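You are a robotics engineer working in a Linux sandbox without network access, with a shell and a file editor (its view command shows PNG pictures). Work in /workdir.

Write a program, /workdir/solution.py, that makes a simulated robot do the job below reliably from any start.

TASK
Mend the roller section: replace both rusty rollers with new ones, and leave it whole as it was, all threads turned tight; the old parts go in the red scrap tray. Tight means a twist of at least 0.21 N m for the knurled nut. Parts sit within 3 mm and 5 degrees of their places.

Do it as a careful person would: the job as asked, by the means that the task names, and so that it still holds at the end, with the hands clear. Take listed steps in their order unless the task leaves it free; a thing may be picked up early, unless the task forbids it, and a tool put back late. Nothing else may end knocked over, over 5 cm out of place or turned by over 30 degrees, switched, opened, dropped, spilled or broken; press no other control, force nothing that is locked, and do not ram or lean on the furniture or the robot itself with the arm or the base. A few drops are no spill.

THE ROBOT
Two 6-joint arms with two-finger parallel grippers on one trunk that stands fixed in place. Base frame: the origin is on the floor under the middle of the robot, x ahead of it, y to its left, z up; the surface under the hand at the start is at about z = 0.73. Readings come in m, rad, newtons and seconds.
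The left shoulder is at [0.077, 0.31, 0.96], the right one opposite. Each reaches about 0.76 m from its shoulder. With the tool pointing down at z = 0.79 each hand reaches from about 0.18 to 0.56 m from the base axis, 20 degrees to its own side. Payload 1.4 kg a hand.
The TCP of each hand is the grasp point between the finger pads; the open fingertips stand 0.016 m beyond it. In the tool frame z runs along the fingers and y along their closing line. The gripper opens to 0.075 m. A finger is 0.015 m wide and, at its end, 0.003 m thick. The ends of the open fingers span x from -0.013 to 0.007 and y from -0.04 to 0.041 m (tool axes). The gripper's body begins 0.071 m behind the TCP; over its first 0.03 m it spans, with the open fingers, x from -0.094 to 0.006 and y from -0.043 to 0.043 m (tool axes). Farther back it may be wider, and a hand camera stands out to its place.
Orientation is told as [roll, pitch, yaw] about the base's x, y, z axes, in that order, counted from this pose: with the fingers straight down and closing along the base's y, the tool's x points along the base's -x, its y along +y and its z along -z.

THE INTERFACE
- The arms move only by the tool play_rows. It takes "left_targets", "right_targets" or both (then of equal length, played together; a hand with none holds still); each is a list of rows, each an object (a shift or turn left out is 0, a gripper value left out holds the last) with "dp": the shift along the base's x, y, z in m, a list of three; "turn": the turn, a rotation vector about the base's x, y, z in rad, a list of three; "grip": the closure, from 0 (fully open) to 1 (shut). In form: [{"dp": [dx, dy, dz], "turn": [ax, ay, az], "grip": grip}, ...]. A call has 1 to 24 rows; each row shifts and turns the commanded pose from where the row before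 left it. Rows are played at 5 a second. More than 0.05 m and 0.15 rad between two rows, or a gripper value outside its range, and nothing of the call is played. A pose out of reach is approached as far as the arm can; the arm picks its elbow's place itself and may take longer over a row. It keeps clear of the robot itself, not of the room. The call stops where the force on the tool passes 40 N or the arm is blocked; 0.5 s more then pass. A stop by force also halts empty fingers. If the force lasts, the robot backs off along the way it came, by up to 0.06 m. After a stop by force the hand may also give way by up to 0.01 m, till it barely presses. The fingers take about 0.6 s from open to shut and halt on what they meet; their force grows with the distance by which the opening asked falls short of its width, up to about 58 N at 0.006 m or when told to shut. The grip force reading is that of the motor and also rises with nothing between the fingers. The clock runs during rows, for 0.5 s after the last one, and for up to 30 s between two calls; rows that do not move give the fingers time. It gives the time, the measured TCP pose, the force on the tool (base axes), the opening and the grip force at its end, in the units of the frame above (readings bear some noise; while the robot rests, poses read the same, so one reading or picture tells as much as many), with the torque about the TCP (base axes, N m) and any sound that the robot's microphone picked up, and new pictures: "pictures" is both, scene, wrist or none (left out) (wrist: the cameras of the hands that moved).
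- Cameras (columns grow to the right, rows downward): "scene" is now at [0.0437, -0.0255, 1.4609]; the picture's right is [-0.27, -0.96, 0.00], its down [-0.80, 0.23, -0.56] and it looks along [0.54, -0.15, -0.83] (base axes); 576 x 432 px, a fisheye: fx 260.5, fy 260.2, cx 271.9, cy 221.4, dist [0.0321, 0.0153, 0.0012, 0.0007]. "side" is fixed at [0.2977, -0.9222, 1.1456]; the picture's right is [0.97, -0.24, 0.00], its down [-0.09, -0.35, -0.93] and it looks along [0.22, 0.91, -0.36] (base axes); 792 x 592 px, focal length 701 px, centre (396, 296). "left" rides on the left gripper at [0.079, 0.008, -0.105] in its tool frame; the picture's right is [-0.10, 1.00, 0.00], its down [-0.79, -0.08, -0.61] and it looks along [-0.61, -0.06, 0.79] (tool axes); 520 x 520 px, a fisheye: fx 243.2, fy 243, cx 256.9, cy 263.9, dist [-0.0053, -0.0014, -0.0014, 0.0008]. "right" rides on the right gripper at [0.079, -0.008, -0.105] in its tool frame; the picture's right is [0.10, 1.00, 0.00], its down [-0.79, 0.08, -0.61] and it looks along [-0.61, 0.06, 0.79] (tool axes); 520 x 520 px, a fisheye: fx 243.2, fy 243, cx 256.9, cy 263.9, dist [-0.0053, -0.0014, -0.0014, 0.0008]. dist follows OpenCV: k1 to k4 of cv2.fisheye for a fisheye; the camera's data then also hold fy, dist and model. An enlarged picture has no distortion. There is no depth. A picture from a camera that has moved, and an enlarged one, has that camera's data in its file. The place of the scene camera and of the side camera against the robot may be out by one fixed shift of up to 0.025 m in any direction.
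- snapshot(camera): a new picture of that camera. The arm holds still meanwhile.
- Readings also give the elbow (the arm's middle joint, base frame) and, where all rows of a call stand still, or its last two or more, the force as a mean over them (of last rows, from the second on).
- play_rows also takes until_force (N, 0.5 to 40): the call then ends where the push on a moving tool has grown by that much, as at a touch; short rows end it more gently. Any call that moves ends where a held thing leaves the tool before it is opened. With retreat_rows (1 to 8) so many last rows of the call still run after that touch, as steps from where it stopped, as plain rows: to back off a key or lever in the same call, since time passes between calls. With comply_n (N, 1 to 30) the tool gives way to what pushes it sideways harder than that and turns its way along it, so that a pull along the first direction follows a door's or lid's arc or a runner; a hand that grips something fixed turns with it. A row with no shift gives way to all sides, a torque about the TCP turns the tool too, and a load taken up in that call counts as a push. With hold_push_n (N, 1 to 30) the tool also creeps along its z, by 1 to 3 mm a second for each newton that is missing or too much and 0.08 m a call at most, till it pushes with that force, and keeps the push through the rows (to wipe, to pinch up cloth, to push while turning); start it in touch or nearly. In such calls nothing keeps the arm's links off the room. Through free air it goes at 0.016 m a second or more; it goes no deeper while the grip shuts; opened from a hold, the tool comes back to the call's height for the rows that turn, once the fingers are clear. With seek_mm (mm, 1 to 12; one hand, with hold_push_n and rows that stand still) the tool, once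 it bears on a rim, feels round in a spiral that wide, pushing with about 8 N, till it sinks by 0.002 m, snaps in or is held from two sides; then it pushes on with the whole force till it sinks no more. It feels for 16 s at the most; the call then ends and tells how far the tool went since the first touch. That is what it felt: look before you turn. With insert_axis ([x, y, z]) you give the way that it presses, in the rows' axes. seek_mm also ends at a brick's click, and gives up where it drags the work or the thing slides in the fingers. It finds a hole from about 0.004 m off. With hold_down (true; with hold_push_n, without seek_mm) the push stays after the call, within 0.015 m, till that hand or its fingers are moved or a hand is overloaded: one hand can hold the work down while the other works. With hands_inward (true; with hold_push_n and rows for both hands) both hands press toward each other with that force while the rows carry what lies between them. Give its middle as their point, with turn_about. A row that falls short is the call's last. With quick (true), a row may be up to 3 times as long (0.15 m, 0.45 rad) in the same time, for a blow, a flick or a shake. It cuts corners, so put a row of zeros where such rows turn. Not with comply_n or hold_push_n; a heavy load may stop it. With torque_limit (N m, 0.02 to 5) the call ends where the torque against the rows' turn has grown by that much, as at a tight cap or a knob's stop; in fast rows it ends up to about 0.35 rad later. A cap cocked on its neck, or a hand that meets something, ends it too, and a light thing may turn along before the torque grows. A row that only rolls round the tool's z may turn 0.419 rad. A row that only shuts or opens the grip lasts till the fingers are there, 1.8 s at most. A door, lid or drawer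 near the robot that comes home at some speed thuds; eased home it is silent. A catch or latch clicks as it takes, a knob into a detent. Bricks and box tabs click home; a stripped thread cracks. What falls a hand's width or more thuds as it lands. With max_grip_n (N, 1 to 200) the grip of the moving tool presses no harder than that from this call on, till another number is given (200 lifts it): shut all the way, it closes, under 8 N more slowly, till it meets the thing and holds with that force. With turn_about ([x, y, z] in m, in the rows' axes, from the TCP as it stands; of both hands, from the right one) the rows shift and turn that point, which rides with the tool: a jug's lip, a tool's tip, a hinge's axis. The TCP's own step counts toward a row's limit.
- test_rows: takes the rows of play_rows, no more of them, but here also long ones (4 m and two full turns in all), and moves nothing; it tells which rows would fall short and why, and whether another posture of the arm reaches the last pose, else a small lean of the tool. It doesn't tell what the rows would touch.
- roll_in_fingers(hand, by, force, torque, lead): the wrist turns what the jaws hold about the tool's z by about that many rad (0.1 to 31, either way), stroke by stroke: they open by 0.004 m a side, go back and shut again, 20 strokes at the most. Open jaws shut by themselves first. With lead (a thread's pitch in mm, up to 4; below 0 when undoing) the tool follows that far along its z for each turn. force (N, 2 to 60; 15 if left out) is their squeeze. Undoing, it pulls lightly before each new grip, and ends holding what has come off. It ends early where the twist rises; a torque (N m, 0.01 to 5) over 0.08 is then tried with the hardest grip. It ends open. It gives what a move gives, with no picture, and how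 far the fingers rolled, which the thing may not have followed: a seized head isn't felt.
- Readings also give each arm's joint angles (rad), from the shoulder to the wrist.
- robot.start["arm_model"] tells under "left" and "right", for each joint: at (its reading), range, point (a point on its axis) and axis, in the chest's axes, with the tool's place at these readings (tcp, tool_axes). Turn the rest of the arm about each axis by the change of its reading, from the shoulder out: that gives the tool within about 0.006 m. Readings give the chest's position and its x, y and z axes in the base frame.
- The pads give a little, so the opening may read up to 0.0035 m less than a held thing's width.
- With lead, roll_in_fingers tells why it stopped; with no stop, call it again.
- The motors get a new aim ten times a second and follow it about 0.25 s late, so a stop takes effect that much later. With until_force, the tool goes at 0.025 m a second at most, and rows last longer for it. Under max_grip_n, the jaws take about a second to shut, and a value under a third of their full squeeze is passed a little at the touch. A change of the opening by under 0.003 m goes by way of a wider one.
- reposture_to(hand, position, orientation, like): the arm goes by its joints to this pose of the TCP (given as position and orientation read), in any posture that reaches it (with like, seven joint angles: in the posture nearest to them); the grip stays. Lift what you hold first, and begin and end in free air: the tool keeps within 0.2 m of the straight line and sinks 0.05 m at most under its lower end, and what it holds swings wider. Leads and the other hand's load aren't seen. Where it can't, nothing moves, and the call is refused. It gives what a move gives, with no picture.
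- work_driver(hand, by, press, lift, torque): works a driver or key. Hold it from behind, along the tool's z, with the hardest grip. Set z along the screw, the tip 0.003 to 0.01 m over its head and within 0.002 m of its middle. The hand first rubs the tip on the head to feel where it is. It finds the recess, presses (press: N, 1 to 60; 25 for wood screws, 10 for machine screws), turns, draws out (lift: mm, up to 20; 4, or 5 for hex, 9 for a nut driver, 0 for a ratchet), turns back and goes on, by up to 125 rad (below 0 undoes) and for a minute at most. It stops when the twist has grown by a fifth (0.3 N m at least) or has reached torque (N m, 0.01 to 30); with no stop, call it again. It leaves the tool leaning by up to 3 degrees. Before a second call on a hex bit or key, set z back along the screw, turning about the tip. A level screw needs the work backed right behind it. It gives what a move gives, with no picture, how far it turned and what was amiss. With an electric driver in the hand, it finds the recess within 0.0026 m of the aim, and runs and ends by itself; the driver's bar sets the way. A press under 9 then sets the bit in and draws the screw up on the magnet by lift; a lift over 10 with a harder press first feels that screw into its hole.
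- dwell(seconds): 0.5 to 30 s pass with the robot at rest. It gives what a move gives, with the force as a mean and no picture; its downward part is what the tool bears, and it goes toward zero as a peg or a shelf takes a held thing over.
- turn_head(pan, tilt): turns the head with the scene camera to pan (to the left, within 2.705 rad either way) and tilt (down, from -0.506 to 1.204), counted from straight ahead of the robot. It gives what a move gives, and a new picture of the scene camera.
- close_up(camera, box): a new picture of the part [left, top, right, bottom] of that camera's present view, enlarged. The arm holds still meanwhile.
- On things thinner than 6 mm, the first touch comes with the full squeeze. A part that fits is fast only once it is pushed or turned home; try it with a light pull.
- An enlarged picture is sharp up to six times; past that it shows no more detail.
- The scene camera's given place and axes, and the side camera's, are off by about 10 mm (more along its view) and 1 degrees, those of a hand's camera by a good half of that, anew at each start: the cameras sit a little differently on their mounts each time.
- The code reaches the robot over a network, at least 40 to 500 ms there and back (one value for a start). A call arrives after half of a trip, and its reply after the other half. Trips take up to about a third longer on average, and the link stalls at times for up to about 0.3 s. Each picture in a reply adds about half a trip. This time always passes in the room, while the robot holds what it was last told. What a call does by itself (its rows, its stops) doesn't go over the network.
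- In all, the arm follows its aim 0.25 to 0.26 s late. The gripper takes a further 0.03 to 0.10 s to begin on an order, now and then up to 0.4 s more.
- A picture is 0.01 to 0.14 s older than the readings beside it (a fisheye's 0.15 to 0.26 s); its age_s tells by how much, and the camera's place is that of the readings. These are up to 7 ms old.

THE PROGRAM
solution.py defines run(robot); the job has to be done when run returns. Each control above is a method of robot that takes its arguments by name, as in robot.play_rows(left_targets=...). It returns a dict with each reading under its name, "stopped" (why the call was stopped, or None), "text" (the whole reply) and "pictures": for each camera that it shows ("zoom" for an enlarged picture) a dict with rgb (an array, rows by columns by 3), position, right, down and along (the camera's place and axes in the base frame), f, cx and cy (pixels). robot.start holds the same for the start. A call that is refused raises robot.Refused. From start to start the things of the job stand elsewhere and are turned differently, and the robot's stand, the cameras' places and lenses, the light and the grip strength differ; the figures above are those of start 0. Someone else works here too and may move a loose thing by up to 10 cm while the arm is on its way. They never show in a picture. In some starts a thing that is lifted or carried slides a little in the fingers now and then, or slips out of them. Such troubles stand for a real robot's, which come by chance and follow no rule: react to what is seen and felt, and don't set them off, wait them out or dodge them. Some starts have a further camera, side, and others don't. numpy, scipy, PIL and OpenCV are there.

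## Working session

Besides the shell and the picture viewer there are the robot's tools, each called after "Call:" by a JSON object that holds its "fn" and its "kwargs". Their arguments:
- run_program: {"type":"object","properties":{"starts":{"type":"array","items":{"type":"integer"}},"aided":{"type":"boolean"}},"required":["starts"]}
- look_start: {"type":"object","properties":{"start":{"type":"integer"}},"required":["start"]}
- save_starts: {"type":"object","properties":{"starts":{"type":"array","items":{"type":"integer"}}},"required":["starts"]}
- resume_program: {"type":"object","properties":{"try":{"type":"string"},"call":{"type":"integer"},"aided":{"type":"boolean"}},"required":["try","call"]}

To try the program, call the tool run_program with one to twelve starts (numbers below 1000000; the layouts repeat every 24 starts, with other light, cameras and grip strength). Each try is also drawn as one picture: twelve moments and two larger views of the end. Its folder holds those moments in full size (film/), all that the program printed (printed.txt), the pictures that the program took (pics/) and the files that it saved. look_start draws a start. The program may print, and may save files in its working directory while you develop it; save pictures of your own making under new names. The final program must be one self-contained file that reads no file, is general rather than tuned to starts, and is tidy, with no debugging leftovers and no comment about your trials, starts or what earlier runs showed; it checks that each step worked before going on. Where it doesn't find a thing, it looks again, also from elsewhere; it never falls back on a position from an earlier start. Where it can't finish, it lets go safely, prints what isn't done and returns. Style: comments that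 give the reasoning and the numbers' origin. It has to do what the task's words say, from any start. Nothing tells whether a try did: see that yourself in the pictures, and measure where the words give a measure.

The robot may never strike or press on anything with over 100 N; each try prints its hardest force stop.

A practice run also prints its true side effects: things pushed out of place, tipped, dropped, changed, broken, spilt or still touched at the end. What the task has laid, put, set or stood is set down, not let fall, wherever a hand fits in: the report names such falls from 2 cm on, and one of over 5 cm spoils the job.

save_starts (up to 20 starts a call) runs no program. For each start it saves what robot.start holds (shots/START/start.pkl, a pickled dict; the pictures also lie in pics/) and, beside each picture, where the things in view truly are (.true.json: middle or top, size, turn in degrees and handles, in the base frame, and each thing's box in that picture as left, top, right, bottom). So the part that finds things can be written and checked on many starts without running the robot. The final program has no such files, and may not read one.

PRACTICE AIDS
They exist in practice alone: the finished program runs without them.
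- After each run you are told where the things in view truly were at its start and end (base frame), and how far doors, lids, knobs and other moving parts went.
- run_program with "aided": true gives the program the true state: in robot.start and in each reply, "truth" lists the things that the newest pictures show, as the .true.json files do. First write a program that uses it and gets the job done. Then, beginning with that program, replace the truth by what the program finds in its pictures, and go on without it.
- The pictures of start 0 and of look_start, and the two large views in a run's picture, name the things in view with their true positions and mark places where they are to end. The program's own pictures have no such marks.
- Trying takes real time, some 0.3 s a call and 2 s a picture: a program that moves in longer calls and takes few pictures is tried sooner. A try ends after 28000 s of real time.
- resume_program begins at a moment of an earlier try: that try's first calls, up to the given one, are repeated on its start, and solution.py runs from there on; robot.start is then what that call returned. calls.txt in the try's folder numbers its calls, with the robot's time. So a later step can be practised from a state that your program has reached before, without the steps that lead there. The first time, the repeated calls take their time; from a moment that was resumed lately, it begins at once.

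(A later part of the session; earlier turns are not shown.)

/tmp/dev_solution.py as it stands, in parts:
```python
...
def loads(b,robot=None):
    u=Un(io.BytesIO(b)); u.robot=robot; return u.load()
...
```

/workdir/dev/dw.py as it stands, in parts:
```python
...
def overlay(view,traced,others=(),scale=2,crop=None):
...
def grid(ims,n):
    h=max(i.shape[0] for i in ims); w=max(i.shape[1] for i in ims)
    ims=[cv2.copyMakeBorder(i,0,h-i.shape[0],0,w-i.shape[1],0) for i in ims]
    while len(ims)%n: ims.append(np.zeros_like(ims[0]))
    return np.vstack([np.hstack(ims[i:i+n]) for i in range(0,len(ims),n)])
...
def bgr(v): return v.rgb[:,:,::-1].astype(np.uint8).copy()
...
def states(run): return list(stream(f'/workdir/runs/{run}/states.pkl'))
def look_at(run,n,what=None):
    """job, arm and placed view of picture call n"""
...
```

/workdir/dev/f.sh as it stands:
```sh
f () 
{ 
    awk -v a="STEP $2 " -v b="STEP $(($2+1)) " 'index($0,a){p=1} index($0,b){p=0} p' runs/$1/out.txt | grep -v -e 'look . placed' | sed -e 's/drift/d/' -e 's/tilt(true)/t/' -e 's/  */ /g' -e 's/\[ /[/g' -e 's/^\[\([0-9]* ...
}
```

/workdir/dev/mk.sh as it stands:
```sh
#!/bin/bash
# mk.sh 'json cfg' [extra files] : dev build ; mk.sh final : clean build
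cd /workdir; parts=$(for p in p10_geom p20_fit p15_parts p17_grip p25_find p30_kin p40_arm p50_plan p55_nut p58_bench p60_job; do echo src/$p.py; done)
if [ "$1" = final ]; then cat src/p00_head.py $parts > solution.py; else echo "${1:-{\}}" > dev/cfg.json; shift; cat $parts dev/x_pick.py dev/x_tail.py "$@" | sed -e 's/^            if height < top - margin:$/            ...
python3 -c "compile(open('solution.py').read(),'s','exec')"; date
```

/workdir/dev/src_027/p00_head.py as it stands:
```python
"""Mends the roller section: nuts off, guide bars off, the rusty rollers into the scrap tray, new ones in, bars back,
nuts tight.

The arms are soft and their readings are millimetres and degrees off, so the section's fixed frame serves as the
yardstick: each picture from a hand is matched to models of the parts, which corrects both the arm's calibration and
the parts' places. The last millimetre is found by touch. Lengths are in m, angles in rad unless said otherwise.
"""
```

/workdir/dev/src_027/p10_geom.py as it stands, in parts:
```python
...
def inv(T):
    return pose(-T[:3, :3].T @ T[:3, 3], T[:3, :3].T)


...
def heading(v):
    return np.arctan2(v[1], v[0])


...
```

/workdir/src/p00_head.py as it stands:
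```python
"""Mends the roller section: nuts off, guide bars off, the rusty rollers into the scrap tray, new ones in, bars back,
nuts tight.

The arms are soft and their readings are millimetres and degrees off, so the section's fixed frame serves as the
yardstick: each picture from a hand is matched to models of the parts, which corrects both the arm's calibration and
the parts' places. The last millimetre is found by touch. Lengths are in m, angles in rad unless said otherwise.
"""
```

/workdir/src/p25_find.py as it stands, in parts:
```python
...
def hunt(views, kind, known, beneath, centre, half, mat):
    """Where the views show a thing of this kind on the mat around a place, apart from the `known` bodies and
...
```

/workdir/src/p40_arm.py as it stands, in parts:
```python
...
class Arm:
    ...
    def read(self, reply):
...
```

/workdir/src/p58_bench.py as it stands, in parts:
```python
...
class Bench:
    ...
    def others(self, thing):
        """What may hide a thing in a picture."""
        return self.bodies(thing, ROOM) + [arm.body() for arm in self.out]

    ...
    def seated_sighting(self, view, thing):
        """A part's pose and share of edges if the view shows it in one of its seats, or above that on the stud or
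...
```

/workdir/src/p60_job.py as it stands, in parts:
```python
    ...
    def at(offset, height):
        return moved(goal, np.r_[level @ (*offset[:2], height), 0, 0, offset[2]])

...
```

```bash
cd /workdir; cat src/p60_job*; cat dev/x_pick.py dev/x_tail.py
```

```text
def feel_in(arm, goal):
    """Takes the held part past the ledges over its seat by touch, since the pictures may mislead by more than its
    play. It dabs where the seat most likely is; each dab that is stopped rules out the places around it. Returns
    the goal as corrected."""
    thing, level = arm.held, rot(Z * heading(goal[:3, 0]))
    if thing.kind is BAR:
        # It is the lower end of the hole that has to meet the stud, also if the bar is rolled.
        goal = pose(BAR_HEIGHT / 2 * (goal[:3, 2] - Z)) @ goal
    # Where the seat may truly be: along the part, which is the way that the camera looks, across it, and turned.
    seats = np.random.default_rng(0).standard_t(5, (1500, 3)) * (0.002, 0.0009, 0.005)
    belief, drift, guided = np.ones(len(seats)), np.zeros(3), np.zeros(3, bool)

    def at(offset, height):
        return moved(goal, np.r_[level @ (*offset[:2], height), 0, 0, offset[2]])

    def landing(reach):
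        arm.rest()
        off = between(goal, thing.T)
        return np.r_[off[:3] @ level[:, :2], off[5]], off[2] + reach * abs(thing.T[2, 0])

    for ledge, reach, play, push in thing.kind.grip.ledges:
        nearness = np.exp(-0.5 * (((seats[:400, None] - seats) / np.minimum(play, (0.002, 0.002, 0.006))) ** 2).sum(2))
        top, margin = ledge, 0.005 if push else 0.003
        for count in range(10 if guided.any() else 24):
            aim = seats[(nearness @ belief).argmax()]
            over, under = (at(aim - drift, ledge + height) @ inv(arm.grasp) for height in (0.002, -0.007))
            arm.follow(arm.run_up(arm.cal.angles(over)) + arm.line(over, under, 0.015), 1, free=False)
            landed, height = landing(reach)
            if push and height > top - margin:
                # An outstretched arm is so soft that the dab itself presses with hardly a newton.
                arm.follow([arm.cal.angles(under)], 3, free=False, push=push)
                height = landing(reach)[1]
            fits = np.exp(-np.linalg.norm((seats - landed) / play, axis=1) ** 4)
            if height < top - margin:
                belief *= fits + 0.01
                break
            # A dab that is stopped also tells the ledge's height better than a picture, and where the arm drifts.
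            belief *= 1 - 0.9 * fits
            top = np.clip(height, top, ledge + 0.003)
            drift += ~guided * (landed - aim) / min(count + 1.4, 3)
        else:
            raise Setback(f"the {thing.kind.name} did not find its seat")
        # From here on this ledge guides the part, in the directions in which it leaves little play.
        guided = np.array(play) < 0.005
        seats[:, guided] = np.average(seats, 0, belief)[guided]
    return at(np.average(seats, 0, belief) - drift, 0)


STAGES = FIND, UNSCREW, OPEN, SCRAP, FIT, CLOSE, TIGHTEN, CLEAR = (
    "finding the parts", "taking the nuts off", "taking the bars off", "putting the rusty rollers in the tray",
    "fitting the new rollers", "putting the bars back", "screwing the nuts tight", "clearing the hands")


class Job(Bench):
    """The moves of the repair. Each step starts from what is known, so that it can be begun again at any point."""

    def attempt(self, step, *args):
        """Does a step, with new tries after setbacks."""
        for arm in self.arms:
            arm.aim, arm.shunned = None, []
        for self.setbacks in range(8):
            try:
                if self.setbacks:
                    self.recover()
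                return step(*args)
            except (Setback, self.robot.Refused, np.linalg.LinAlgError) as setback:
                reason = str(setback)
        raise GiveUp(reason)

    def recover(self):
        """Brings the working hand into free air, with its load if it still has it."""
        for arm in self.out:
            aim, arm.aim = arm.aim, None
            if aim is not None:
                arm.shunned.append(aim)
            arm.rest()
            start = arm.tool[:3, 3]
            at_work = aim is not None and np.linalg.norm(start - aim[:3, 3]) < 0.045
            if arm.held and arm.width < arm.held.kind.grip.size / 2:
                self.write_off(arm)
            if arm.held and at_work:
                above = raised(aim, arm.held.kind.grip.lift)
                with contextlib.suppress(Setback):
                    arm.glide(above, 0.03, free=False)
                arm.rest()
                if arm.tool[2, 3] < min(start[2] + 0.01, above[2, 3] - 0.025):
                    # What keeps the load from rising also bears it.
                    self.write_off(arm)
            arm.squeeze = FULL_SQUEEZE
            if arm.held:
                arm.set_width(0.0)
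            elif arm.reply[arm.name + "_gripper_force"] > 5:
                arm.set_width(min(arm.width + 0.018, FULL_OPENING))
            if at_work and not arm.held:
                arm.glide(aim @ BACK, 0.04, free=False)
            if arm.tool[2, 3] < TABLE_Z + 0.12:
                above = lifted(arm, arm.q, 0.05)
                arm.follow(route(arm, above, arm.width, []) + arm.run_up(above))

    def write_off(self, arm):
        arm.held.lost = True
        arm.carry(None)

    def holder(self, thing):
        return next((arm for arm in self.arms if arm.held is thing), None)

    def reach(self, arm, thing, T):
        """Puts the open fingers around a thing at the tool pose T, which follows the thing if that is a little off.
        False if something has been moved by more, so that the way has to be planned anew."""
        grip, before, arm.aim = thing.kind.grip, thing.T, T
        self.go(arm, T @ BACK, grip.opening)
        view = self.look(arm)
        changed = self.changes(view, T[:3, 3], thing)
        if not thing.seated or thing.kind is NUT:
            self.locate(view, thing)
        if changed or miss(before, thing.T, grip.span) > 0.006:
            return False
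        T = thing.T @ inv(before) @ T
        arm.settle(T @ BACK, 0.004, 0.03)
        arm.glide(T, 0.04)
        if miss(arm.tool, T, 0.03) < 0.013:
            arm.settle(T, 0.002, 0.03)
        if miss(arm.tool, T, 0.03) > 0.005:
            raise Setback(f"the fingers did not get around the {thing.kind.name}")
        return True

    def seize(self, arm, thing):
        """Grips a thing and lifts it clear; one that sticks is let be."""
        grip, start, was = thing.kind.grip, arm.tool, (thing.T, thing.seated)
        arm.press(self.squeeze_for(thing, thing.T, start))
        if not grip.fits(arm.width):
            raise Setback(f"the fingers did not close on the {thing.kind.name}")
        arm.carry(thing)
        thing.seated = False
        arm.glide(raised(arm.tool, grip.lift), 0.03, free=False)
        arm.rest()
        if thing.T[2, 3] - was[0][2, 3] < 0.35 * grip.lift:
            arm.glide(start, 0.03, free=False)
            self.let_go(arm, grip)
            thing.T, thing.seated = was
            raise Setback(f"the {thing.kind.name} sticks")
        if arm.squeeze < FULL_SQUEEZE:
            arm.press(FULL_SQUEEZE)
        self.check_grasp(arm)

    def in_section(self, thing, T):
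        return clearance(T[None], thing.kind.grip.balls, [self.frame])[0] < 0.004

    def squeeze_for(self, thing, T, tool):
        """A hand that leans across a bar on its stud holds it lightly, so that it can stay upright and slide."""
        leans = thing.kind is BAR and self.in_section(thing, T) and abs(tool[2, 1]) > 0.11
        return int(self.varied((25, FULL_SQUEEZE, 15))[0]) if leans else FULL_SQUEEZE

    def lower(self, arm, goals, costs):
        """Sets the held thing down at the best of some poses. False if none is in reach, and None if something
        there has been moved. A place where it doesn't go down is kept free from then on."""
        thing, grip = arm.held, arm.held.kind.grip
        # Fingertips that only just touch the table do no harm, so the poses are tried 3 mm higher.
        cost = strain(arm, raised(goals, 0.003) @ inv(arm.grasp), grip, self.bodies(thing), costs)
        if not np.isfinite(cost.min()):
            return False
        goal = goals[cost.argmin()]
        above, arm.aim = raised(goal, grip.lift), goal @ inv(arm.grasp)
        self.go(arm, above @ inv(arm.grasp))
        if self.changes(self.check_grasp(arm), goal[:3, 3], thing):
            return None
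        if self.in_section(thing, goal):
            goal = feel_in(arm, goal)
        else:
            arm.settle(above @ inv(arm.grasp), 0.003, grip.span)
        arm.glide(raised(goal, -0.002) @ inv(arm.grasp), 0.025, free=False, rest=1)
        arm.glide(raised(goal, -0.002) @ inv(arm.grasp), 0.025, free=False, push=3.0)
        arm.rest()
        off = thing.T[:3, 3] - goal[:3, 3]
        if off[2] > 0.004 and thing.kind is BAR and self.in_section(thing, goal) and np.hypot(*off[:2]) < 0.006:
            self.jiggle(arm, raised(goal, 0.007) @ inv(arm.grasp))
        elif off[2] > 0.005:
            self.reserved[object()] = thing.at(goal)
            raise Setback(f"the {thing.kind.name} did not go down into its place")
        return True

    def jiggle(self, arm, T):
        """Loosens the fingers from a bar that is on its stud but has caught on the pins, and nudges it to and fro
        around the tool pose T. So it stands upright and slides over them by its own weight."""
        arm.cal.load = 0.0
        arm.set_width(BAR_GRIP.size + 0.006)
        for side in (0, 1, -1, 1, -1, 0):
            arm.glide(T @ pose(0.008 * side * Y), 0.02, rest=1, free=False)

    def let_go(self, arm, grip):
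        thing, arm.squeeze = arm.held, FULL_SQUEEZE
        arm.carry(None)
        thing.T = squared(thing.T, unit(np.cross(Z, thing.T[:3, 0])))
        arm.set_width(grip.opening)
        arm.glide(arm.tool @ BACK, 0.06)

    def places(self, thing, step=0.015, turn=15):
        """Free places on the mat for a thing; near ones are the cheaper."""
        kept_free = [body for owner, body in self.reserved.items() if owner is not thing]
        poses, costs = spots(thing, self.mat, self.bodies(thing) + kept_free, step, turn)
        costs += 5 * np.linalg.norm(poses[:, :3, 3] - thing.T[:3, 3], axis=1)
        costs += 20 * np.maximum(0, np.min([np.linalg.norm(poses[:, :2, 3] - arm.chain.base[:2], axis=1)
                                            for arm in self.arms], 0) - 0.45)
        costs += 0.5 * (1 - poses[:, :3, 0] @ thing.T[:3, 0])
        kept = np.argsort(costs)[:300]
        return poses[kept], costs[kept]

    def plan(self, thing, goals, costs):
        """The arm and the tool pose to take a thing with, and where that arm is to put it: at the goals if one arm
        can do it all, else at a stop from which either can take it on."""
        grip, obstacles = thing.kind.grip, self.bodies(thing)
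        thing.T = raised(thing.T, max(0, rest_height(thing.kind, thing.T, self.beneath(thing)) - thing.T[2, 3]))
        options = []
        for arm in self.arms:
            cost, tools = best_holds(arm, grip, thing.T[None], [0], goals, obstacles)
            cost += costs + (arm not in self.out)
            options.append((cost.min(), arm, tools[cost.argmin()], goals, costs))
        # A way that strains the arm badly is worse than a second pick, which counts as 6.
        if min(option[0] for option in options) > 12:
            stops, onward = self.places(thing, 0.04, 30)
            empty = self.empty_seats(thing) if grip is ROLLER_GRIP else []
            stops, onward = np.array([*stops, *empty]), np.r_[onward, np.zeros(len(empty))]
            onward += 6 + np.min([best_holds(arm, grip, goals, costs, stops, obstacles)[0] for arm in self.arms], 0)
            for arm in self.arms:
                cost, tools = best_holds(arm, grip, thing.T[None], [0], stops, obstacles)
                options.append(((cost + onward).min(), arm, tools[(cost + onward).argmin()], stops, onward))
        best = min(options, key=lambda option: option[0])
        if not np.isfinite(best[0]):
            raise Setback(f"no way was found to move the {thing.kind.name}")
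        return best[1:]

    def move(self, thing, choose_goals, done):
        """Takes a thing toward the poses that `choose_goals` gives with their costs, until it is seen to be `done`."""
        grip, stuck = thing.kind.grip, self.setbacks % 3 == 0 < self.setbacks and self.holder(thing)
        for _ in range(10):
            self.search(thing)
            arm = self.holder(thing)
            if arm is None and done(thing):
                return
            stops, costs = goals, _ = choose_goals(thing)
            if arm is None:
                arm, T, stops, costs = self.plan(thing, goals, costs)
                if not self.reach(arm, thing, T):
                    continue
                self.seize(arm, thing)
            # After three setbacks, a thing still in the hand is put on the mat, to be taken with another hold.
            down = (arm is not stuck) and self.lower(arm, *variants(grip, stops, costs))
            stuck = None
            if down is False:
                down = self.lower(arm, *variants(grip, *self.places(thing, 0.03, 30)))
            if down is False:
                raise Setback(f"the {thing.kind.name} can't be set down as it is held")
            if down:
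                self.let_go(arm, grip)
                self.locate(self.look(arm), thing)
        raise Setback(f"the {thing.kind.name} did not get to its place")

    def reserve(self, bars):
        """Keeps places free for both bars, lest the first one or a nut is parked where it leaves no room."""
        options = []
        for bar in bars:
            poses, costs = self.places(bar)
            others = self.bodies(bar, *self.all_of(NUT))
            costs += np.min([best_holds(arm, BAR_GRIP, bar.T[None], [0], poses, others)[0] for arm in self.arms], 0)
            options.append((poses, np.minimum(costs, 99)))
        (firsts, first_costs), (seconds, second_costs) = options
        gaps = np.array([clearance(seconds, BAR_GRIP.balls, [bars[0].at(T)], 0.06) for T in firsts])
        total = first_costs[:, None] + second_costs + np.where(gaps > 0.02, (0.025 / gaps.clip(0.02)) ** 2, 99)
        i, j = np.unravel_index(total.argmin(), total.shape)
        self.reserved = {bars[0]: bars[0].at(firsts[i]), bars[1]: bars[1].at(seconds[j])}

    def park(self, thing):
        """Lays a part on the mat, clear of the section."""
        def parked(thing):
            return not self.in_section(thing, thing.T) and thing.T[2, 3] < TABLE_Z + thing.kind.rest + 0.008

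        self.move(thing, self.places, parked)
        self.reserved.pop(thing, None)

    def scrap(self, roller):
        tray, olds = self.all_of(TRAY)[0], self.all_of(OLD_ROLLER)

        def inside(thing):
            """Both ends of the axle are within the walls and under their rim."""
            return np.all(np.abs(apply(inv(tray.T) @ thing.T, (-0.1 * X, 0.1 * X))) < (0.121, 0.076, 0.04))

        def goals(thing):
            poses, costs = tray_places(self.arms, tray, self.bodies(thing), not any(map(inside, olds)))
< truncated lines 291-292 >
...there is no room in the tray")
            return poses, costs

        if self.holder(roller) is None:
            self.search(tray)
            self.locate(self.look_at(tray.T[:3, 3], self.varied((0.0, 0.6, -0.6))[0]), tray)
        self.move(roller, goals, inside)

    def seat(self, part):
        """Puts a part in its place in the section and makes sure that it sits there."""
        self.move(part, lambda thing: (thing.home[None], np.zeros(1)), lambda thing: misfit(thing) < 1)
        part.seated = True
        if part.kind is BAR:
            part.T = part.home

    def wrench(self, nut):
        options = [(*turning(arm, nut.home[:3, 3], self.bodies(nut)), arm) for arm in self.arms]
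        merit, grasp, window, arm = max(options, key=lambda option: option[0] + (option[3] in self.out))
        if grasp is None:
            raise GiveUp("a nut is out of reach")
        return Wrench(arm, nut, grasp, window)

    def wrench_on(self, nut):
        """A hand around a nut that is on its stud."""
        wrench = self.wrench(nut)
        if not self.reach(wrench.arm, nut, wrench.nut_at(wrench.middle, wrench.turns) @ wrench.grasp):
            raise Setback("the nut is not as it was")
        wrench.gauge()
        return wrench

    def take_off(self, nut):
        self.search(nut)
        if nut.seated:
            wrench = self.wrench_on(nut)
            wrench.undo()
            self.check_grasp(wrench.arm)
        self.park(nut)

    def put_on(self, nut):
        """Brings a nut to its stud and starts it on the thread."""
        wrench = self.wrench(nut)
        arm = wrench.arm
        if self.holder(nut) is None:
            cost = strain(arm, nut.T @ NUT_GRIP.alike @ wrench.grasp, NUT_GRIP, self.bodies(nut))
            nut.T = nut.T @ NUT_GRIP.alike[cost.argmin()]
            if not self.reach(arm, nut, nut.T @ wrench.grasp):
                raise Setback("the nut has been moved")
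            self.seize(arm, nut)
        starts = np.array([wrench.nut_at(a, THREAD_TURNS) for a in np.linspace(wrench.middle, wrench.last, 4)])
        if not self.lower(arm, starts, 0.1 * np.arange(4)):
            raise Setback("the nut can't be brought over its stud")
        self.check_grasp(arm)
        off = nut.T[:3, 3] - starts[0, :3, 3]
        if off[2] > 0.003 or abs(off @ arm.tool[:3, 1]) > 0.003:
            raise Setback("the nut did not slip over its stud")
        arm.carry(None)
        # The stud now holds the nut, so where that is felt to be is surer than any picture.
        nut.seated, wrench.turns, wrench.centre[:2] = True, THREAD_TURNS, nut.T[:2, 3]
        return wrench

    def screw_on(self, nut):
        self.search(nut)
        wrench = self.wrench_on(nut) if nut.seated else self.put_on(nut)
        wrench.do_up()
        wrench.swing(wrench.middle)
        wrench.arm.glide(wrench.arm.tool @ BACK, 0.06)
        self.locate(self.look(wrench.arm), nut)
        if misfit(nut) > 0.8:
            self.wrench_on(nut).undo()
            raise Setback("the nut jammed above its seat")

    def put_down(self, arm):
        """Lowers the hand until its load stands on something, and lets go."""
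        while arm.held:
            before = arm.tool
            with contextlib.suppress(Setback):
                arm.glide(raised(before, -0.012), 0.025, free=False)
            if before[2, 3] - arm.tool[2, 3] < 0.004:
                self.let_go(arm, arm.held.kind.grip)

    def abandon(self):
        """Sets down what a hand still holds, on the mat or else right under it, and takes the hands away."""
        steps = [step for arm in self.arms if arm.held for step in ((self.park, arm.held), (self.put_down, arm))]
        for step in steps + [(self.stow, arm) for arm in self.arms]:
            with contextlib.suppress(GiveUp):
                self.attempt(*step)

    def steps(self):
        """The repair as (stage, step, arguments); the parts are known after the first step."""
        yield FIND, self.survey
        for arm in sorted(self.arms, key=lambda arm: -np.linalg.norm(self.frame.T[:3, 3] - arm.chain.base)):
            yield FIND, self.calibrate, arm
        for thing in self.spares + self.all_of(TRAY):
            yield FIND, self.search, thing
        nuts, bars, olds = (self.all_of(kind) for kind in (NUT, BAR, OLD_ROLLER))
        yield FIND, self.reserve, bars
        for nut in nuts:
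            yield UNSCREW, self.take_off, nut
        for bar in bars:
            yield OPEN, self.park, bar
        for old in olds:
            yield SCRAP, self.scrap, old
        if self.spares[0].home is None:
            # The seats are in the order of v, so the spares' ways don't cross.
            self.spares.sort(key=lambda spare: apply(inv(self.frame.T), spare.T[:3, 3])[1])
        for spare, old in zip(self.spares, olds):
            spare.home = old.home
            yield FIT, self.seat, spare
        for bar in bars[::-1]:
            yield CLOSE, self.seat, bar
        for nut in nuts[::-1]:
            yield TIGHTEN, self.screw_on, nut
        for arm in self.arms:
            yield CLEAR, self.stow, arm


def run(robot):
    job = Job(robot)
    for stage, *step in job.steps():
        try:
            job.attempt(*step)
        except GiveUp as reason:
            job.abandon()
            print(f"Stopped: {reason}. Not done: {', '.join(STAGES[STAGES.index(stage):])}.")
            return
    print("Both rusty rollers are replaced and in the scrap tray, and both nuts are tight.")


import pickle, io, os, time, json, traceback
np.set_printoptions(precision=2,suppress=True,linewidth=200)
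def mm(t): return np.r_[t[:3]*1e3,np.degrees(t[3:])]
_G=globals()
_NAMED={id(v):k for k,v in list(_G.items()) if isinstance(v,(Kind,Grip)) or v is ROOM}
_NAMED.update({id(v.solids):k+'.solids' for k,v in list(_G.items()) if isinstance(v,Kind)})
class Pk(pickle.Pickler):
    light=False
    def persistent_id(s,o):
        if isinstance(o,type) and _G.get(o.__name__) is o and o.__module__==Job.__module__: return o.__name__
        if id(o) in _NAMED: return _NAMED[id(o)]
        if type(o).__name__=='Spy': return 'ROBOT'
        if s.light and isinstance(o,(Mat,View)): return 'None'
class Un(pickle.Unpickler):
    robot=None
    def persistent_load(s,k): return s.robot if k=='ROBOT' else eval(k,_G)
def dumps(o,light=True):
    f=io.BytesIO(); p=Pk(f,4); p.light=light; p.dump(o); return f.getvalue()
def loads(b,robot=None):
    u=Un(io.BytesIO(b)); u.robot=robot; return u.load()
def stream(path):
    with open(path,'rb') as f:
        while True:
            try: yield pickle.load(f)
            except (EOFError,pickle.UnpicklingError): return


OUT=open('out.txt','w'); CALLS=open('calls.pkl','wb'); STATES=open('states.pkl','wb')
class S: shares=[]; n=0; t=0; job=None; truth=[]; F=None; tag=''; cpu=time.process_time(); last={}
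def P(*a): print('[%d %.0f]'%(S.n,S.t),*a,file=OUT); OUT.flush()
class Spy:
    def __init__(s,r): s._r=r; s.start=r.start; s.Refused=r.Refused
    def __getattr__(s,name):
        def f(**k):
            r=getattr(s._r,name)(**k); S.n+=1; S.t=r.get('time',S.t)
            if r.get('truth'): S.truth=r['truth']
            if 'left_position' in r: S.last=r
            pickle.dump(dict(n=S.n,name=name,tag=S.tag,args=k,r={a:b for a,b in r.items() if a!='pictures'},pics={c:{a:(b if a!='rgb' else cv2.imencode('.png',b)[1]) for a,b in p.items()} for c,p in r.get('pictures',{}).items()}),CALLS); CALLS.flush()
            odd=[a for a in r if a not in s.start and 'allow a turn' not in a and 'of its own' not in a and a not in ('taken','stops so far') and a not in('stopped','truth','pictures','text') and 'mean' not in a]
            if r.get('stopped') or odd: P('   !',(r.get('stopped') or '')[:130],[(a,r[a]) for a in odd])
            return r
        return f
def state(what,**k): pickle.dump(dict(n=S.n,what=what,job=dumps(S.job),**k),STATES); STATES.flush()
TN={'nut':'knurled nut','bar':'guide bar','rusty roller':'rusty roller','new roller':'steel roller','scrap tray':'red scrap tray','cradle':'roller cradle'}
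def inF(T):
    A=inv(S.job.frame.T)@T; return np.r_[A[:3,3]*1e3,np.degrees(wrap(heading(A[:3,0]),np.pi)),np.degrees(np.arcsin(A[2,0]))].round(1)
def terr(thing):
    if S.F is None:
        b=[t for t in S.truth if t['name']=='guide bar']
        if len(b)==2 and all(t.seated for t in S.job.all_of(BAR)):
            c=np.mean([t['centre'] for t in b],0); F=pose((c[0],c[1],0.73),rot(Z*np.radians(b[0]['yaw']+90)))
            S.F=F if F[:3,0]@S.job.frame.T[:3,0]>0 else F@turned(Z*np.pi)
        if S.F is None: return ''
    T=S.F@inv(S.job.frame.T)@thing.T
    c=[t for t in S.truth if t['name']==TN[thing.kind.name] and 'centre' in t]
    if not c: return ''
    t=min(c,key=lambda t:np.linalg.norm(T[:3,3]-t['centre']))
    return 'err %s yaw %.1f tilt(true) %.1f'%(((T[:3,3]-t['centre'])@S.F[:3,:3]*1e3).round(1),np.degrees(wrap(heading(T[:3,0])-np.radians(t['yaw']+90),np.pi)) if thing.kind is not NUT else 0,t.get('tilt',0))
def hook(cls,name):
    def deco(g):
        f=getattr(cls,name); h=lambda *a,**k:g(f,*a,**k); h.__name__=name; setattr(cls,name,h)
    return deco
_fit=fit
def fit(*a,**k):
    r=_fit(*a,**k); S.share=r[1]; S.shares.append(r[1]); return r
@hook(Bench,'look')
def _(f,s,arm,*a,**k):
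    state('look',arm=arm.name); T=arm.tool; v=f(s,arm,*a,**k)
    P('  look',arm.name[0],'placed %.2f'%S.share if v.placed else 'unplaced %.2f'%S.share,mm(between(T,arm.tool)).round(1)); return v
@hook(Bench,'locate')
def _(f,s,view,t):
    T=t.T; S.shares=[]; r=f(s,view,t); P('  locate',t.kind.name,'/'.join('%.0f'%(100*x) for x in S.shares),inF(t.T),'moved',mm(between(T,t.T)).round(1),terr(t)); state('located',arm=s.out[0].name); return r
@hook(Bench,'changes')
def _(f,s,*a):
    b=[t.T for t in s.things]; r=f(s,*a)
    for T,t in zip(b,s.things):
        if T is not t.T: P('  CHANGE',t.kind.name,inF(T),'->',inF(t.T),terr(t))
    return r
@hook(Bench,'check_grasp')
def _(f,s,arm,*a,**k):
    g=arm.grasp; S.shares=[]; r=f(s,arm,*a,**k); P('  grasp',arm.held.kind.name,'/'.join('%.0f'%(100*x) for x in S.shares[2:]),'w %.1f'%(arm.width*1e3),inF(arm.held.T),'slid',mm(between(g,arm.grasp)).round(1),terr(arm.held)); state('grasp',arm=arm.name); return r
@hook(Bench,'survey')
def _(f,s):
    f(s); P(' frame',s.frame.T[:3,3]*1e3,np.degrees(heading(s.frame.T[:3,0])).round(1),'leaflet',[inF(b.T) for b in s.fixtures[2:]])
    for t in s.things:
        if not t.seated: P('  ',t.kind.name,'LOST' if t.lost else inF(t.T),terr(t))
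@hook(Bench,'search')
def _(f,s,t):
    if t.lost: P(' SEARCH',t.kind.name); f(s,t); P(' found',inF(t.T),terr(t))
@hook(Job,'plan')
def _(f,s,thing,goals,costs):
    r=f(s,thing,goals,costs); H=inv(thing.T)@r[1]
    P(' plan %s[%s off%.0f p%.0f t%.0f%s]'%(thing.kind.name,r[0].name[0],H[0,3]*1e3,np.degrees(np.arcsin(r[1][:3,2]@thing.T[:3,0])),np.degrees(np.arcsin(r[1][2,1])),'' if r[2] is goals else ' VIA')); return r
@hook(Job,'reach')
def _(f,s,arm,thing,T):
    b=thing.T; r=f(s,arm,thing,T)
    P(' reach',r,mm(between(thing.T@inv(b)@T,arm.tool)).round(1) if r else ''); return r
@hook(Job,'lower')
def _(f,s,arm,*a,**k):
    t=arm.held; r='failed'
    try: r=f(s,arm,*a,**k); return r
    finally: P(' lower',r,inF(t.T),'F',arm.reply[arm.name+'_contact_force'])
@hook(Job,'wrench')
def _(f,s,*a):
    w=f(s,*a); P(' turn[%s lean%.0f win%.0f]'%(w.arm.name[0],np.degrees(np.arccos(-w.grasp[2,2])),np.degrees(w.last-w.first))); return w
@hook(Wrench,'stroke')
def _(f,s,*a,**k):
    r=f(s,*a,**k); n=s.arm.name; rp=s.arm.reply
    P('  stroke','%.2f'%s.turns,'w %.1f'%(s.arm.width*1e3),'G',rp[n+'_gripper_force'],'Tz',rp[n+'_torque'][2],'F',rp[n+'_contact_force'],'at',(((s.arm.tool@inv(s.grasp))[:3,3]-s.nut.home[:3,3])*1e3).round(1)); return r
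@hook(Setback,'__init__')
def _(f,s,*a):
    if 'torque' not in a[0]: P('SETBACK',a[0][:90])
    return f(s,*a)
@hook(Wrench,'comes_off')
def _(f,s):
    z=s.arm.tool[2,3]; g=s.arm.glide; zs=[]
    def spy(*a,**k): g(*a,**k); zs.append((round((s.arm.tool[2,3]-z)*1e3,1),s.arm.reply[s.arm.name+'_contact_force'][2]))
    s.arm.glide=spy
    try: r=f(s)
    finally: del s.arm.glide
    P('  pull',r,*['%.1f mm %.0f N;'%q for q in zs]); return r
def run(robot):
    r=Spy(robot); first=0; S.truth=robot.start.get('truth',[])
    cfg=json.load(open('/workdir/dev/cfg.json'))
    if robot.start.get('time',1)==0 and 'arm_model' in robot.start and not cfg.get('resume') and not cfg.get('state'): job=Job(r)
    elif cfg.get('state'):
        run_,n,what=cfg['state']; job=loads([s for s in stream(f'/workdir/runs/{run_}/states.pkl') if s['n']==n and s['what']==what][-1]['job'],r); S.n=n; first=99
        S.F=[c for c in stream(f'/workdir/runs/{run_}/check.pkl')][-1]['F']; job.mat=loads(open(f'/workdir/runs/{run_}/mat.pkl','rb').read())
        for a in job.arms:
            if not hasattr(a,'sent'):
                a.sent=a.chain.forward(a.chain.at)[0]; a.lead=np.array([-1,1])[:,None]*np.array([0.0055,0.022,0.013,0.014,0.014,0.01])
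                for c in stream(f'/workdir/runs/{run_}/calls.pkl'):
                    if c['n']<=n and c['name']=='play_rows':
                        for x in c['args'].get(a.name+'_targets',[]): a.sent=moved(a.sent,np.r_[x['dp'],x['turn']].round(4))
    else:
        run_,first=cfg['resume']; c=[c for c in stream(f'/workdir/runs/{run_}/check.pkl') if c['step']==first][0]
        job=loads(c['job'],r); S.n,S.t,S.F=c['n'],c['t'],c['F']
        if job.mat is None and first>0: job.mat=loads(open(f'/workdir/runs/{run_}/mat.pkl','rb').read())
    S.job=job; CK=open('check.pkl','wb')
    try:
        for i,(task,*step) in enumerate(job.steps()):
            if i<first: continue
            if i>=cfg.get('until',99): break
            if job.mat and not os.path.exists('mat.pkl'):
                v,job.mat.views=job.mat.views,None; open('mat.pkl','wb').write(dumps(job.mat,False)); job.mat.views=v
            pickle.dump(dict(step=i,n=S.n,t=S.t,F=S.F,job=dumps(job)),CK); CK.flush()
            S.tag=task; P('STEP',i,step[0].__name__,*[a.kind.name for a in step[1:] if isinstance(a,Thing)],'cpu %.0f'%(time.process_time()-S.cpu))
            job.attempt(*step)
        if 'extra' in _G: extra(job)
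        P('DONE')
    except GiveUp as e: P('GIVEUP',task,e); print('GIVEUP',task,e); job.abandon()
    except Exception: P(traceback.format_exc()); print('EXC')
def DAB(arm,thing,aim,drift,landed,height,ledge):
    k=(1e3,1e3,57.3); P('   dab %.0f'%(ledge*1e3),'aim',(aim*k).round(1),'drift',(drift*k).round(1),'at',(landed*k).round(1),'h %.1f'%(height*1e3),'tilt %.1f'%np.degrees(thing.T[2,0]),'F',arm.reply[arm.name+'_contact_force'])
@hook(Job,'jiggle')
def _(f,s,arm,T):
    P(' JIGGLE from',inF(arm.held.T)); g=arm.glide; ys=[]
    def spy(*a,**k): g(*a,**k); ys.append(mm(between(T,arm.tool))[[0,2]].round(0).tolist())
    arm.glide=spy
    try: f(s,arm,T)
    finally: del arm.glide
    P('  ',*ys)
```

```bash
cd /workdir; dev/mk.sh '{}'; cat dev/t_survey.py; cat dev/t_hunt.py; nproc; ls shots | head -80 | tr '\n' ' '
```

```text
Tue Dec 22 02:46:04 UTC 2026
exec(open('/workdir/dev/dw.py').read())
class R:
    def __init__(s,k):
        L=oldlog('009_start%d'%k); s.start=pickle.load(open(f'/workdir/shots/{k}/start.pkl','rb'))
        s.pics=[dict(list(e['pics'].values())[0]) for e in L['log'] if e['pics'] and e['name'] in('turn_head','close_up')]
        for p in s.pics: p['rgb']=cv2.imdecode(p['rgb'],1)
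        s.i=0
    def turn_head(s,**k): s.i=1; return {'pictures':{'scene':s.pics[0]}}
    def close_up(s,**k):
        s.i+=1
        if s.i<=4: return {'pictures':{'zoom':s.pics[s.i-1]}}
        v0=View(s.pics[0]); b=k['box']; c=v0.on_level(np.array([(b[0]+b[2])/2,(b[1]+b[3])/2]),0.76)
        return {'pictures':{'zoom':min(s.pics[1:],key=lambda p:np.linalg.norm(View(p).project(c)-288))}}
def rel(F,T): 
    A=inv(F)@T; return np.r_[A[:3,3]*1e3,np.degrees(wrap(heading(A[:3,0]),np.pi))]
if __name__=='__main__':
  for k in [4,5,6,7,10,13,14,16,18,19,20,21]:
    j=Job(R(k)); j.out=[]; t=time.time(); j.survey(); w=true_world(truth_of(k)); F=j.frame.T
    print(k,'%.1fs'%(time.time()-t),'F',mm(between(w['F'],F))[[0,1]].round(0),rel(w['F'],F)[3].round(1),'fix',mm(between(np.eye(4),j.scene_fix))[3:5].round(1),[t.kind.name[0] for t in j.things[:4]],end=' ')
    for t in j.things[8:]:
        if t.lost: print('|',t.kind.name,'LOST',end=' '); continue
        c={TRAY:[w['tray']],CRADLE:[w['cradle']],NEW_ROLLER:w['spares']}[t.kind]
        e=min([rel(F,t.T)-rel(w['F'],x) for x in c],key=lambda e:abs(e[:3]).sum()); e[3]=wrap(e[3],180)
        print('|',t.kind.name[0],e.round(0),end=' ')
    print('lf',(rel(F,j.fixtures[2].T)-(rel(w['F'],w['leaflet']) if w['leaflet'] is not None else 0)).round(0) if len(j.fixtures)>2 else None)
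exec(open('/workdir/dev/dw.py').read())
run=sys.argv[1]; idx=int(sys.argv[2]); ims=[]
mat=loads(open(f'/workdir/runs/{run}/mat.pkl','rb').read())
for n in map(int,sys.argv[3:]):
    job,arm,v=look_at(run,n); job.mat=mat; th=job.things[idx]; job.out=[arm]
    beneath=job.beneath(th); known=[b for b in job.others(th) if b not in beneath]
    top=TopView([v],TABLE_Z+th.kind.level,job.frame.T[:3,3],0.45,known); o=[]
    im=bgr(v)
    for score,T in top.matches(th.kind.pattern,th.kind.turns,4):
        T[2,3]=rest_height(th.kind,T,beneath); t=Thing(th.kind,T)
        root=np.hstack([spread(*t.kind.doubt,t.T),spread((0.003,0.003,0.0005),0)[:,:3]])
        m,sh,_=fit(v,[t],known+beneath,t.T[:3,3],root); A=inv(job.frame.T)@m@T
        o.append('%.2f sh%.2f c%.2f n%d (%.0f,%.0f,%.0f)'%(score,sh,colour_share(v,t.at(m@T),known+beneath),len(showing(v,t.at(m@T),known+beneath)),A[0,3]*1e3,A[1,3]*1e3,np.degrees(heading(A[:3,0]))))
        cv2.circle(im,tuple(v.project(T[:3,3]).astype(int)),5,(0,0,255),1)
    print(n,th.kind.name,'eye',(apply(inv(job.frame.T),v.T[:3,3])*1e3).round(0),*o,sep=' | '); ims.append(cv2.resize(im,(400,400)))
cv2.imwrite('/tmp/m.png',grid(ims,3))
2
0 1 10 11 12 13 14 15 16 17 18 19 2 20 21 22 23 3 4 5 6 7 8 9 
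```

```bash
cd /workdir; cat dev/dw.py; timeout 500 python3 dev/t_survey.py
```

```text
# development helpers (not part of the solution)
import sys, pickle, json, glob, os, time
for _f in ['p10_geom','p20_fit','p15_parts','p17_grip','p25_find','p30_kin','p40_arm','p50_plan','p55_nut','p58_bench','p60_job']:
    _f='/workdir/src/%s.py'%_f
    if os.path.exists(_f): exec(compile(open(_f).read(),_f,'exec'))
np.set_printoptions(precision=2,suppress=True,linewidth=170)
def load(path):
    d=json.load(open(path+'.json')); d['rgb']=cv2.imread(path+'.png')[:,:,::-1]; return d
def overlay(view,traced,others=(),scale=2,crop=None):
    im=cv2.resize(view.rgb[:,:,::-1].astype(np.uint8),None,fx=scale,fy=scale,interpolation=cv2.INTER_CUBIC)
    o=Outline(view,traced,others,np.zeros(3))
    if len(o):
      f,w,_=match(view,o,2)
      for p,ff,ww in zip(o.pixels,f,w):
        q=(p+0.5)*scale-0.5
        cv2.circle(im,(int(q[0]*16),int(q[1]*16)),14,(0,255,0) if ww>0.25 and abs(ff)<1 else (255,0,255),-1,cv2.LINE_AA,4)
    if crop: im=im[crop[1]*scale:crop[3]*scale,crop[0]*scale:crop[2]*scale]
    return im
def mm(t): return np.r_[t[:3]*1e3,np.degrees(t[3:])]
def grid(ims,n):
    h=max(i.shape[0] for i in ims); w=max(i.shape[1] for i in ims)
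    ims=[cv2.copyMakeBorder(i,0,h-i.shape[0],0,w-i.shape[1],0) for i in ims]
    while len(ims)%n: ims.append(np.zeros_like(ims[0]))
    return np.vstack([np.hstack(ims[i:i+n]) for i in range(0,len(ims),n)])
def oldlog(run): return pickle.load(open(f'/workdir/runs/{run}/log.pkl','rb'))
def getview(e,c=None):
    p=dict(e['pics'][c] if c else list(e['pics'].values())[0]); p['rgb']=cv2.imdecode(p['rgb'],1); return View(p)
def gettool(r,h): return pose(r[h+'_position'],Rotation.from_euler('xyz',r[h+'_orientation']).as_matrix()@DOWN)
def whole(F):
    B=[Body(frame_solids(),F)]
    for u in (-RAIL_U,RAIL_U):
        B+= [Body(bar_solids(),F@pose((u,0,0.059),rot(Z*np.pi/2))),Body(nut_solids(),F@pose((u,0,0.082)))]
    for i,v in enumerate(SLOT_V): B.append(Body(roller_solids(i%2==1),F@pose((0,v,AXLE_Z))))
    return B
def bgr(v): return v.rgb[:,:,::-1].astype(np.uint8).copy()
def truth_of(k):
    tt={}
    for f in glob.glob(f'/workdir/shots/{k%24}/pics/*.true.json'):
        d=json.load(open(f))
        for t in d if isinstance(d,list) else d['things']: tt[t['name'],tuple(t.get('centre',t.get('top',())))]=t
    return list(tt.values())
def true_world(tt):
    g=lambda n:[t for t in tt if t['name']==n]
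    b=g('guide bar'); c=np.mean([t['centre'] for t in b],0); F=pose((c[0],c[1],0.73),rot(Z*np.radians(b[0]['yaw']+90)))
    P=lambda t,z=None:pose((*t.get('centre',t.get('top'))[:2],t['centre'][2] if z is None else z),rot(Z*np.radians(t['yaw']+90)))
    w=dict(F=F,spares=[P(t) for t in g('steel roller') if t['centre'][2]<0.77],tray=P(g('red scrap tray')[0],0.73),cradle=P(g('roller cradle')[0],0.73))
    w['leaflet']=P(g('leaflet')[0],0.73)@pose((-0.0965,0,0)) if g('leaflet') else None
    return w
exec(open('/workdir/dev/x_pick.py').read())
def calls(run): return {c['n']:c for c in stream(f'/workdir/runs/{run}/calls.pkl')}
def states(run): return list(stream(f'/workdir/runs/{run}/states.pkl'))
def look_at(run,n,what=None):
    """job, arm and placed view of picture call n"""
    C=calls(run); st=[s for s in states(run) if (s['n']==n-1 and s['what']=='look' if what is None else s['n']==n and s['what']==what)][0]
    job=loads(st['job']); arm=[a for a in job.arms if a.name==st['arm']][0]; v=getview(C[n])
    if what is None:
        arm.look=lambda: (arm.place(v),v)[1]
        job.look(arm)
    else: arm.place(v)
    return job,arm,v
def drawmap(job,extra=(),size=520):
    F=job.frame.T; im=np.zeros((size,int(size*1.9),3),np.uint8); sc=size/0.75
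    def px(p): p=np.asarray(p); return np.stack([im.shape[1]/2-(p[...,1]-0.05)*sc,size-(p[...,0]-0.1)*sc],-1)
    g=np.mgrid[0:im.shape[0],0:im.shape[1]]; P=np.stack([0.1+(size-g[0])/sc,0.05+(im.shape[1]/2-g[1])/sc],-1)
    r=job.mat.room(P); im[...,1]=np.clip(r*4000,0,110)+30*(r>0)
    for b,col in [(b,(255,255,255)) for b in job.bodies(ROOM)]+[(b,(0,255,255)) for b in job.reserved.values()]+[(b,(0,0,255)) for b in extra]:
        c=[(x,y,0) for x,y in ((b.low[0],b.low[1]),(b.high[0],b.low[1]),(b.high[0],b.high[1]),(b.low[0],b.high[1]))]
        cv2.polylines(im,[px(apply(b.T,c)).astype(np.int32)],True,col,1)
    return im
4 18.7s F [-4.  8.] 0.1 fix [0.2 0.1] ['n', 'r', 'n', 'r'] | s [-1. -0. -0.  0.] | c [  1. -10.   0. -90.] | n [-0.  2.  0.  1.] | n [-0.  1.  0.  1.] lf [183.   5.  -0.   9.]
5 18.2s F [-1.  8.] -0.5 fix [-0.4 -0.2] ['n', 'r', 'n', 'r'] | s [-1. -0.  0.  0.] | c [-1.  2. -0.  0.] | n [ 0.  1. -0.  0.] | n [ 0.  1. -0.  0.] lf [231. -95.   0.   3.]
6 18.6s F [6. 2.] 0.2 fix [0.5 0.2] ['n', 'r', 'n', 'r'] | s [-1.  0.  0. -0.] | c [ 0. -0.  0.  0.] | n [ 0. -0.  0.  0.] | n [-0.  0.  0.  1.] lf [222. -25.  -0.   3.]
7 18.4s F [-18.  -9.] -0.4 fix [-0.5  0.8] ['n', 'r', 'n', 'r'] | s [-1. -1.  0.  0.] | c [-1. -4.  0.  0.] | n [ 0.  0. -0.  1.] | n [ 0.  0. -0.  1.] lf [ 9. -5. -0. -3.]
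10 28.8s F [ 4. -1.] 0.7 fix [-0.2  0.2] ['n', 'r', 'n', 'r'] | s [-0.  1.  0. -0.] | c [-1.  0.  0.  0.] | n [-0.  1.  0. -1.] | new roller LOST lf [ 4. -6. -0.  0.]
13 18.9s F [ -6. -21.] -1.0 fix [0.6 0.1] ['n', 'r', 'n', 'r'] | s [-1.  0.  0.  0.] | c [ 0.  1.  0. -0.] | n [ 1.  0.  0. -0.] | n [-0.  1.  0. -0.] lf [20. -5.  0.  5.]
14 18.8s F [ 3. -2.] -1.0 fix [ 0.3 -0.5] ['n', 'r', 'n', 'r'] | s [-1.  0.  0.  0.] | c [0. 1. 0. 0.] | n [-0.  0.  0.  0.] | n [-0.  1.  0.  0.] lf [ 2. -5.  0. -0.]
16 28.6s F [13. 12.] -0.2 fix [-1.3  0.5] ['n', 'r', 'n', 'r'] | s [-1.  1.  0.  0.] | c [-1. -3.  0. -0.] | n [ 1.  1. -0. -0.] | n [ 0.  0. -0.  1.] lf [192. 115.  -0.   3.]
18 18.4s F [ 9. 14.] 0.5 fix [-1.3 -0.1] ['n', 'r', 'n', 'r'] | s [-1.  1.  0. -0.] | c [ 1.  0.  0. -0.] | n [ 2.  0. -2.  1.] | n [ 0.  1. -0. -0.] lf [185. -58.   0.  -3.]
19 18.3s F [10.  4.] 0.2 fix [1.2 0.5] ['n', 'r', 'n', 'r'] | s [-1. -0.  0.  0.] | c [-8.  9.  0. 90.] | n [ 1.  0.  0. -0.] | n [ 0.  0.  0. -0.] lf [ 3. -1. -0.  0.]
20 18.8s F [-12.  -1.] -0.5 fix [-0.4  0.3] ['n', 'r', 'n', 'r'] | s [-1.  0.  0. -0.] | c [ 0.  0. -0.  0.] | n [ 4.  1. -5. -0.] | n [ 0.  1. -0.  0.] lf [217.  20.  -0.  -0.]
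21 29.9s F [ 3. 14.] 0.2 fix [-0.4 -0.2] ['n', 'r', 'n', 'r'] | s [-1.  0.  0. -0.] | c [ 2. -2. -0. -2.] | n [ 0.  0. -0.  0.] | n [ 1.  1. -0. -0.] lf [240.  -7.  -0.  -0.]
```

```bash
cd /workdir; cat > dev/t_hunt2.py <<'E'
exec(open('/workdir/dev/dw.py').read())
run=sys.argv[1]; idx=int(sys.argv[2]); ims=[]
mat=loads(open(f'/workdir/runs/{run}/mat.pkl','rb').read())
for n in map(int,sys.argv[3:]):
    job,arm,v=look_at(run,n); job.mat=mat; th=job.things[idx]; job.out=[arm]; th.lost=True
    t=time.time(); T,sh=job.hunt(th,[v],th.T[:3,3],0.35); t=time.time()-t; Ts,shs=job.seated_sighting(v,th)
    f=lambda T: None if T is None else (lambda A: np.r_[A[:3,3]*1e3,np.degrees(heading(A[:3,0])),np.degrees(np.arcsin(A[2,0]))].round(1))(inv(job.frame.T)@T)
    print(n,th.kind.name,'hunt',f(T),'%.2f'%sh,'%.1fs'%t,'seated',f(Ts),'%.2f'%shs)
    ims.append(cv2.resize(overlay(v,[th.at(T)],job.others(th)) if T is not None else bgr(v),(520,520)))
cv2.imwrite('/tmp/m.png',grid(ims,3))
E
. dev/f.sh; grep -n "SEARCH\|SETBACK\|GIVEUP\|STEP" runs/027_start70/out.txt | tail -12; grep -A14 SEARCH runs/027_start70/out.txt | head -40; python3 - <<'E'
exec(open('/workdir/dev/dw.py').read())
s=[s for s in states('027_start70') if s['n']<=316][-1]; j=loads(s['job']); print([(i,t.kind.name,t.lost) for i,t in enumerate(j.things)])
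E
```

```text
177:[292 953] STEP 14 seat new roller cpu 110
194:[309 1000] SETBACK stopped in row 5 (left hand): the held thing left the tool; the commanded pose is now the 
196:[314 1010]  SEARCH new roller
201:[318 1022] SETBACK the new roller is not where it was
202:[320 1031]  SEARCH new roller
205:[322 1036] SETBACK no way was found to move the new roller
206:[324 1047] SETBACK no way was found to move the new roller
207:[325 1054] SETBACK no way was found to move the new roller
208:[326 1060] SETBACK no way was found to move the new roller
209:[327 1066] SETBACK no way was found to move the new roller
210:[328 1073] SETBACK no way was found to move the new roller
211:[328 1073] GIVEUP fitting the new rollers no way was found to move the new roller
[269 896]  SEARCH new roller
[271 901]   look l placed 0.94 [ 1.6  0.2  1.2 -0.1 -0.2  0.1]
[271 901]  found [ 49.8 215.6  20.  -31.5  -0.5] err [-0.2  0.6 -0. ] yaw 0.5 tilt(true) 67.0
[271 901]  plan new roller[l off-5 p30 t0]
[273 909]   look l placed 0.70 [ 0.6 -0.4  1.3 -0.1 -0.2 -0.1]
[273 909]   locate new roller 83 [ 51.8 214.1  19.4 -31.6   2.1] moved [ 1.9 -1.6 -0.6 -1.4 -2.2 -0. ] err [ 1.8 -0.9 -0.6] yaw 0.4 tilt(true) 67.0
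[275 917]  reach True [ 0.1 -0.6  0.6  0.2 -0.  -0. ]
[279 924]   look l placed 0.66 [-1.1  2.2 -2.   0.4  0.2  0.2]
[279 924]   grasp new roller 82 w 39.5 [ 48.7 217.   64.3 -31.6  -0.6] slid [-0.4 -0.3 -1.5 -0.1  2.   0.3] err [ 0.7  1.  -0.7] yaw 1.4 tilt(true) 67.0
[282 932]   look l placed 0.81 [-0.4 -0.1  0.9  0.1  0.  -0.2]
[282 932]   grasp new roller 81 w 39.5 [ -0.4 -34.2  90.5  -0.3  -0.3] slid [ 0.1 -0.1 -0.3  0.   0.1  0. ] err [0.6 0.8 0.5] yaw -0.3 tilt(true) 55.0
[284 938]    dab 25 aim [ 0.3  0.  -0. ] drift [0. 0. 0.] at [ 0.  -0.9 -0.4] h 19.5 tilt -0.0 F [0.5, -0.5, -2.2]
[286 944]    dab 11 aim [ 0. -0. -0.] drift [0. 0. 0.] at [ 0.7 -0.3 -0.1] h 6.2 tilt -0.0 F [-0.3, 0.0, -2.1]
[289 948]  lower True [  0.1 -35.3  44.3  -0.1  -0.1] F [-1.7, 2.8, 5.2]
[292 953]   look l placed 0.77 [-1.3 -0.3 -1.4  0.1  0.2 -0.2]
--
[314 1010]  SEARCH new roller
[316 1014]   look l placed 0.74 [-0.  -0.2  0.1 -0.  -0.   0. ]
[316 1014]  found [  7.  104.7  22.3  -0.1   0.3] err [  5.    7.7 -32.7] yaw -0.1 tilt(true) 22.0
[316 1014]  plan new roller[l off-26 p15 t0]
[318 1022]   look l placed 0.75 [ 0.1  0.  -0.1  0.  -0.1  0. ]
[318 1022] SETBACK the new roller is not where it was
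[320 1031]  SEARCH new roller
[322 1036]   look l placed 0.79 [ 0.   0.7 -0.2  0.1  0.   0.1]
[322 1036]  found [-2.1 76.6 20.4 -1.2 -2. ] err [ -4.1 -21.4 -34.6] yaw -1.2 tilt(true) 23.0
[322 1036] SETBACK no way was found to move the new roller
[324 1047] SETBACK no way was found to move the new roller
[325 1054] SETBACK no way was found to move the new roller
[326 1060] SETBACK no way was found to move the new roller
[327 1066] SETBACK no way was found to move the new roller
[328 1073] SETBACK no way was found to move the new roller
[328 1073] GIVEUP fitting the new rollers no way was found to move the new roller
[(0, 'new roller', False), (1, 'rusty roller', False), (2, 'new roller', False), (3, 'rusty roller', False), (4, 'bar', False), (5, 'bar', False), (6, 'nut', False), (7, 'nut', False), (8, 'scrap tray', False), (9, 'cradle', False), (10, 'new roller', True), (11, 'new roller', False)]
```

```bash
cd /workdir; python3 dev/t_hunt2.py 027_start70 10 316 318 322; cp /tmp/m.png /tmp/m70.png; python3 dev/t_hunt2.py 027_start58 11 25;  python3 dev/t_hunt2.py 027_start59 7 436 466
```

```text
316 new roller hunt [  7.9 105.   21.7   0.2  -1.1] 0.47 6.7s seated None 0.00
318 new roller hunt None 0.00 6.3s seated None 0.00
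322 new roller hunt [ 2.6 99.5 54.9 -0.9 -1.3] 0.78 4.5s seated None 0.00
25 new roller hunt None 0.00 5.9s seated None 0.00
436 nut hunt None 0.00 1.4s seated None 0.00
466 nut hunt None 0.00 1.4s seated None 0.00
```

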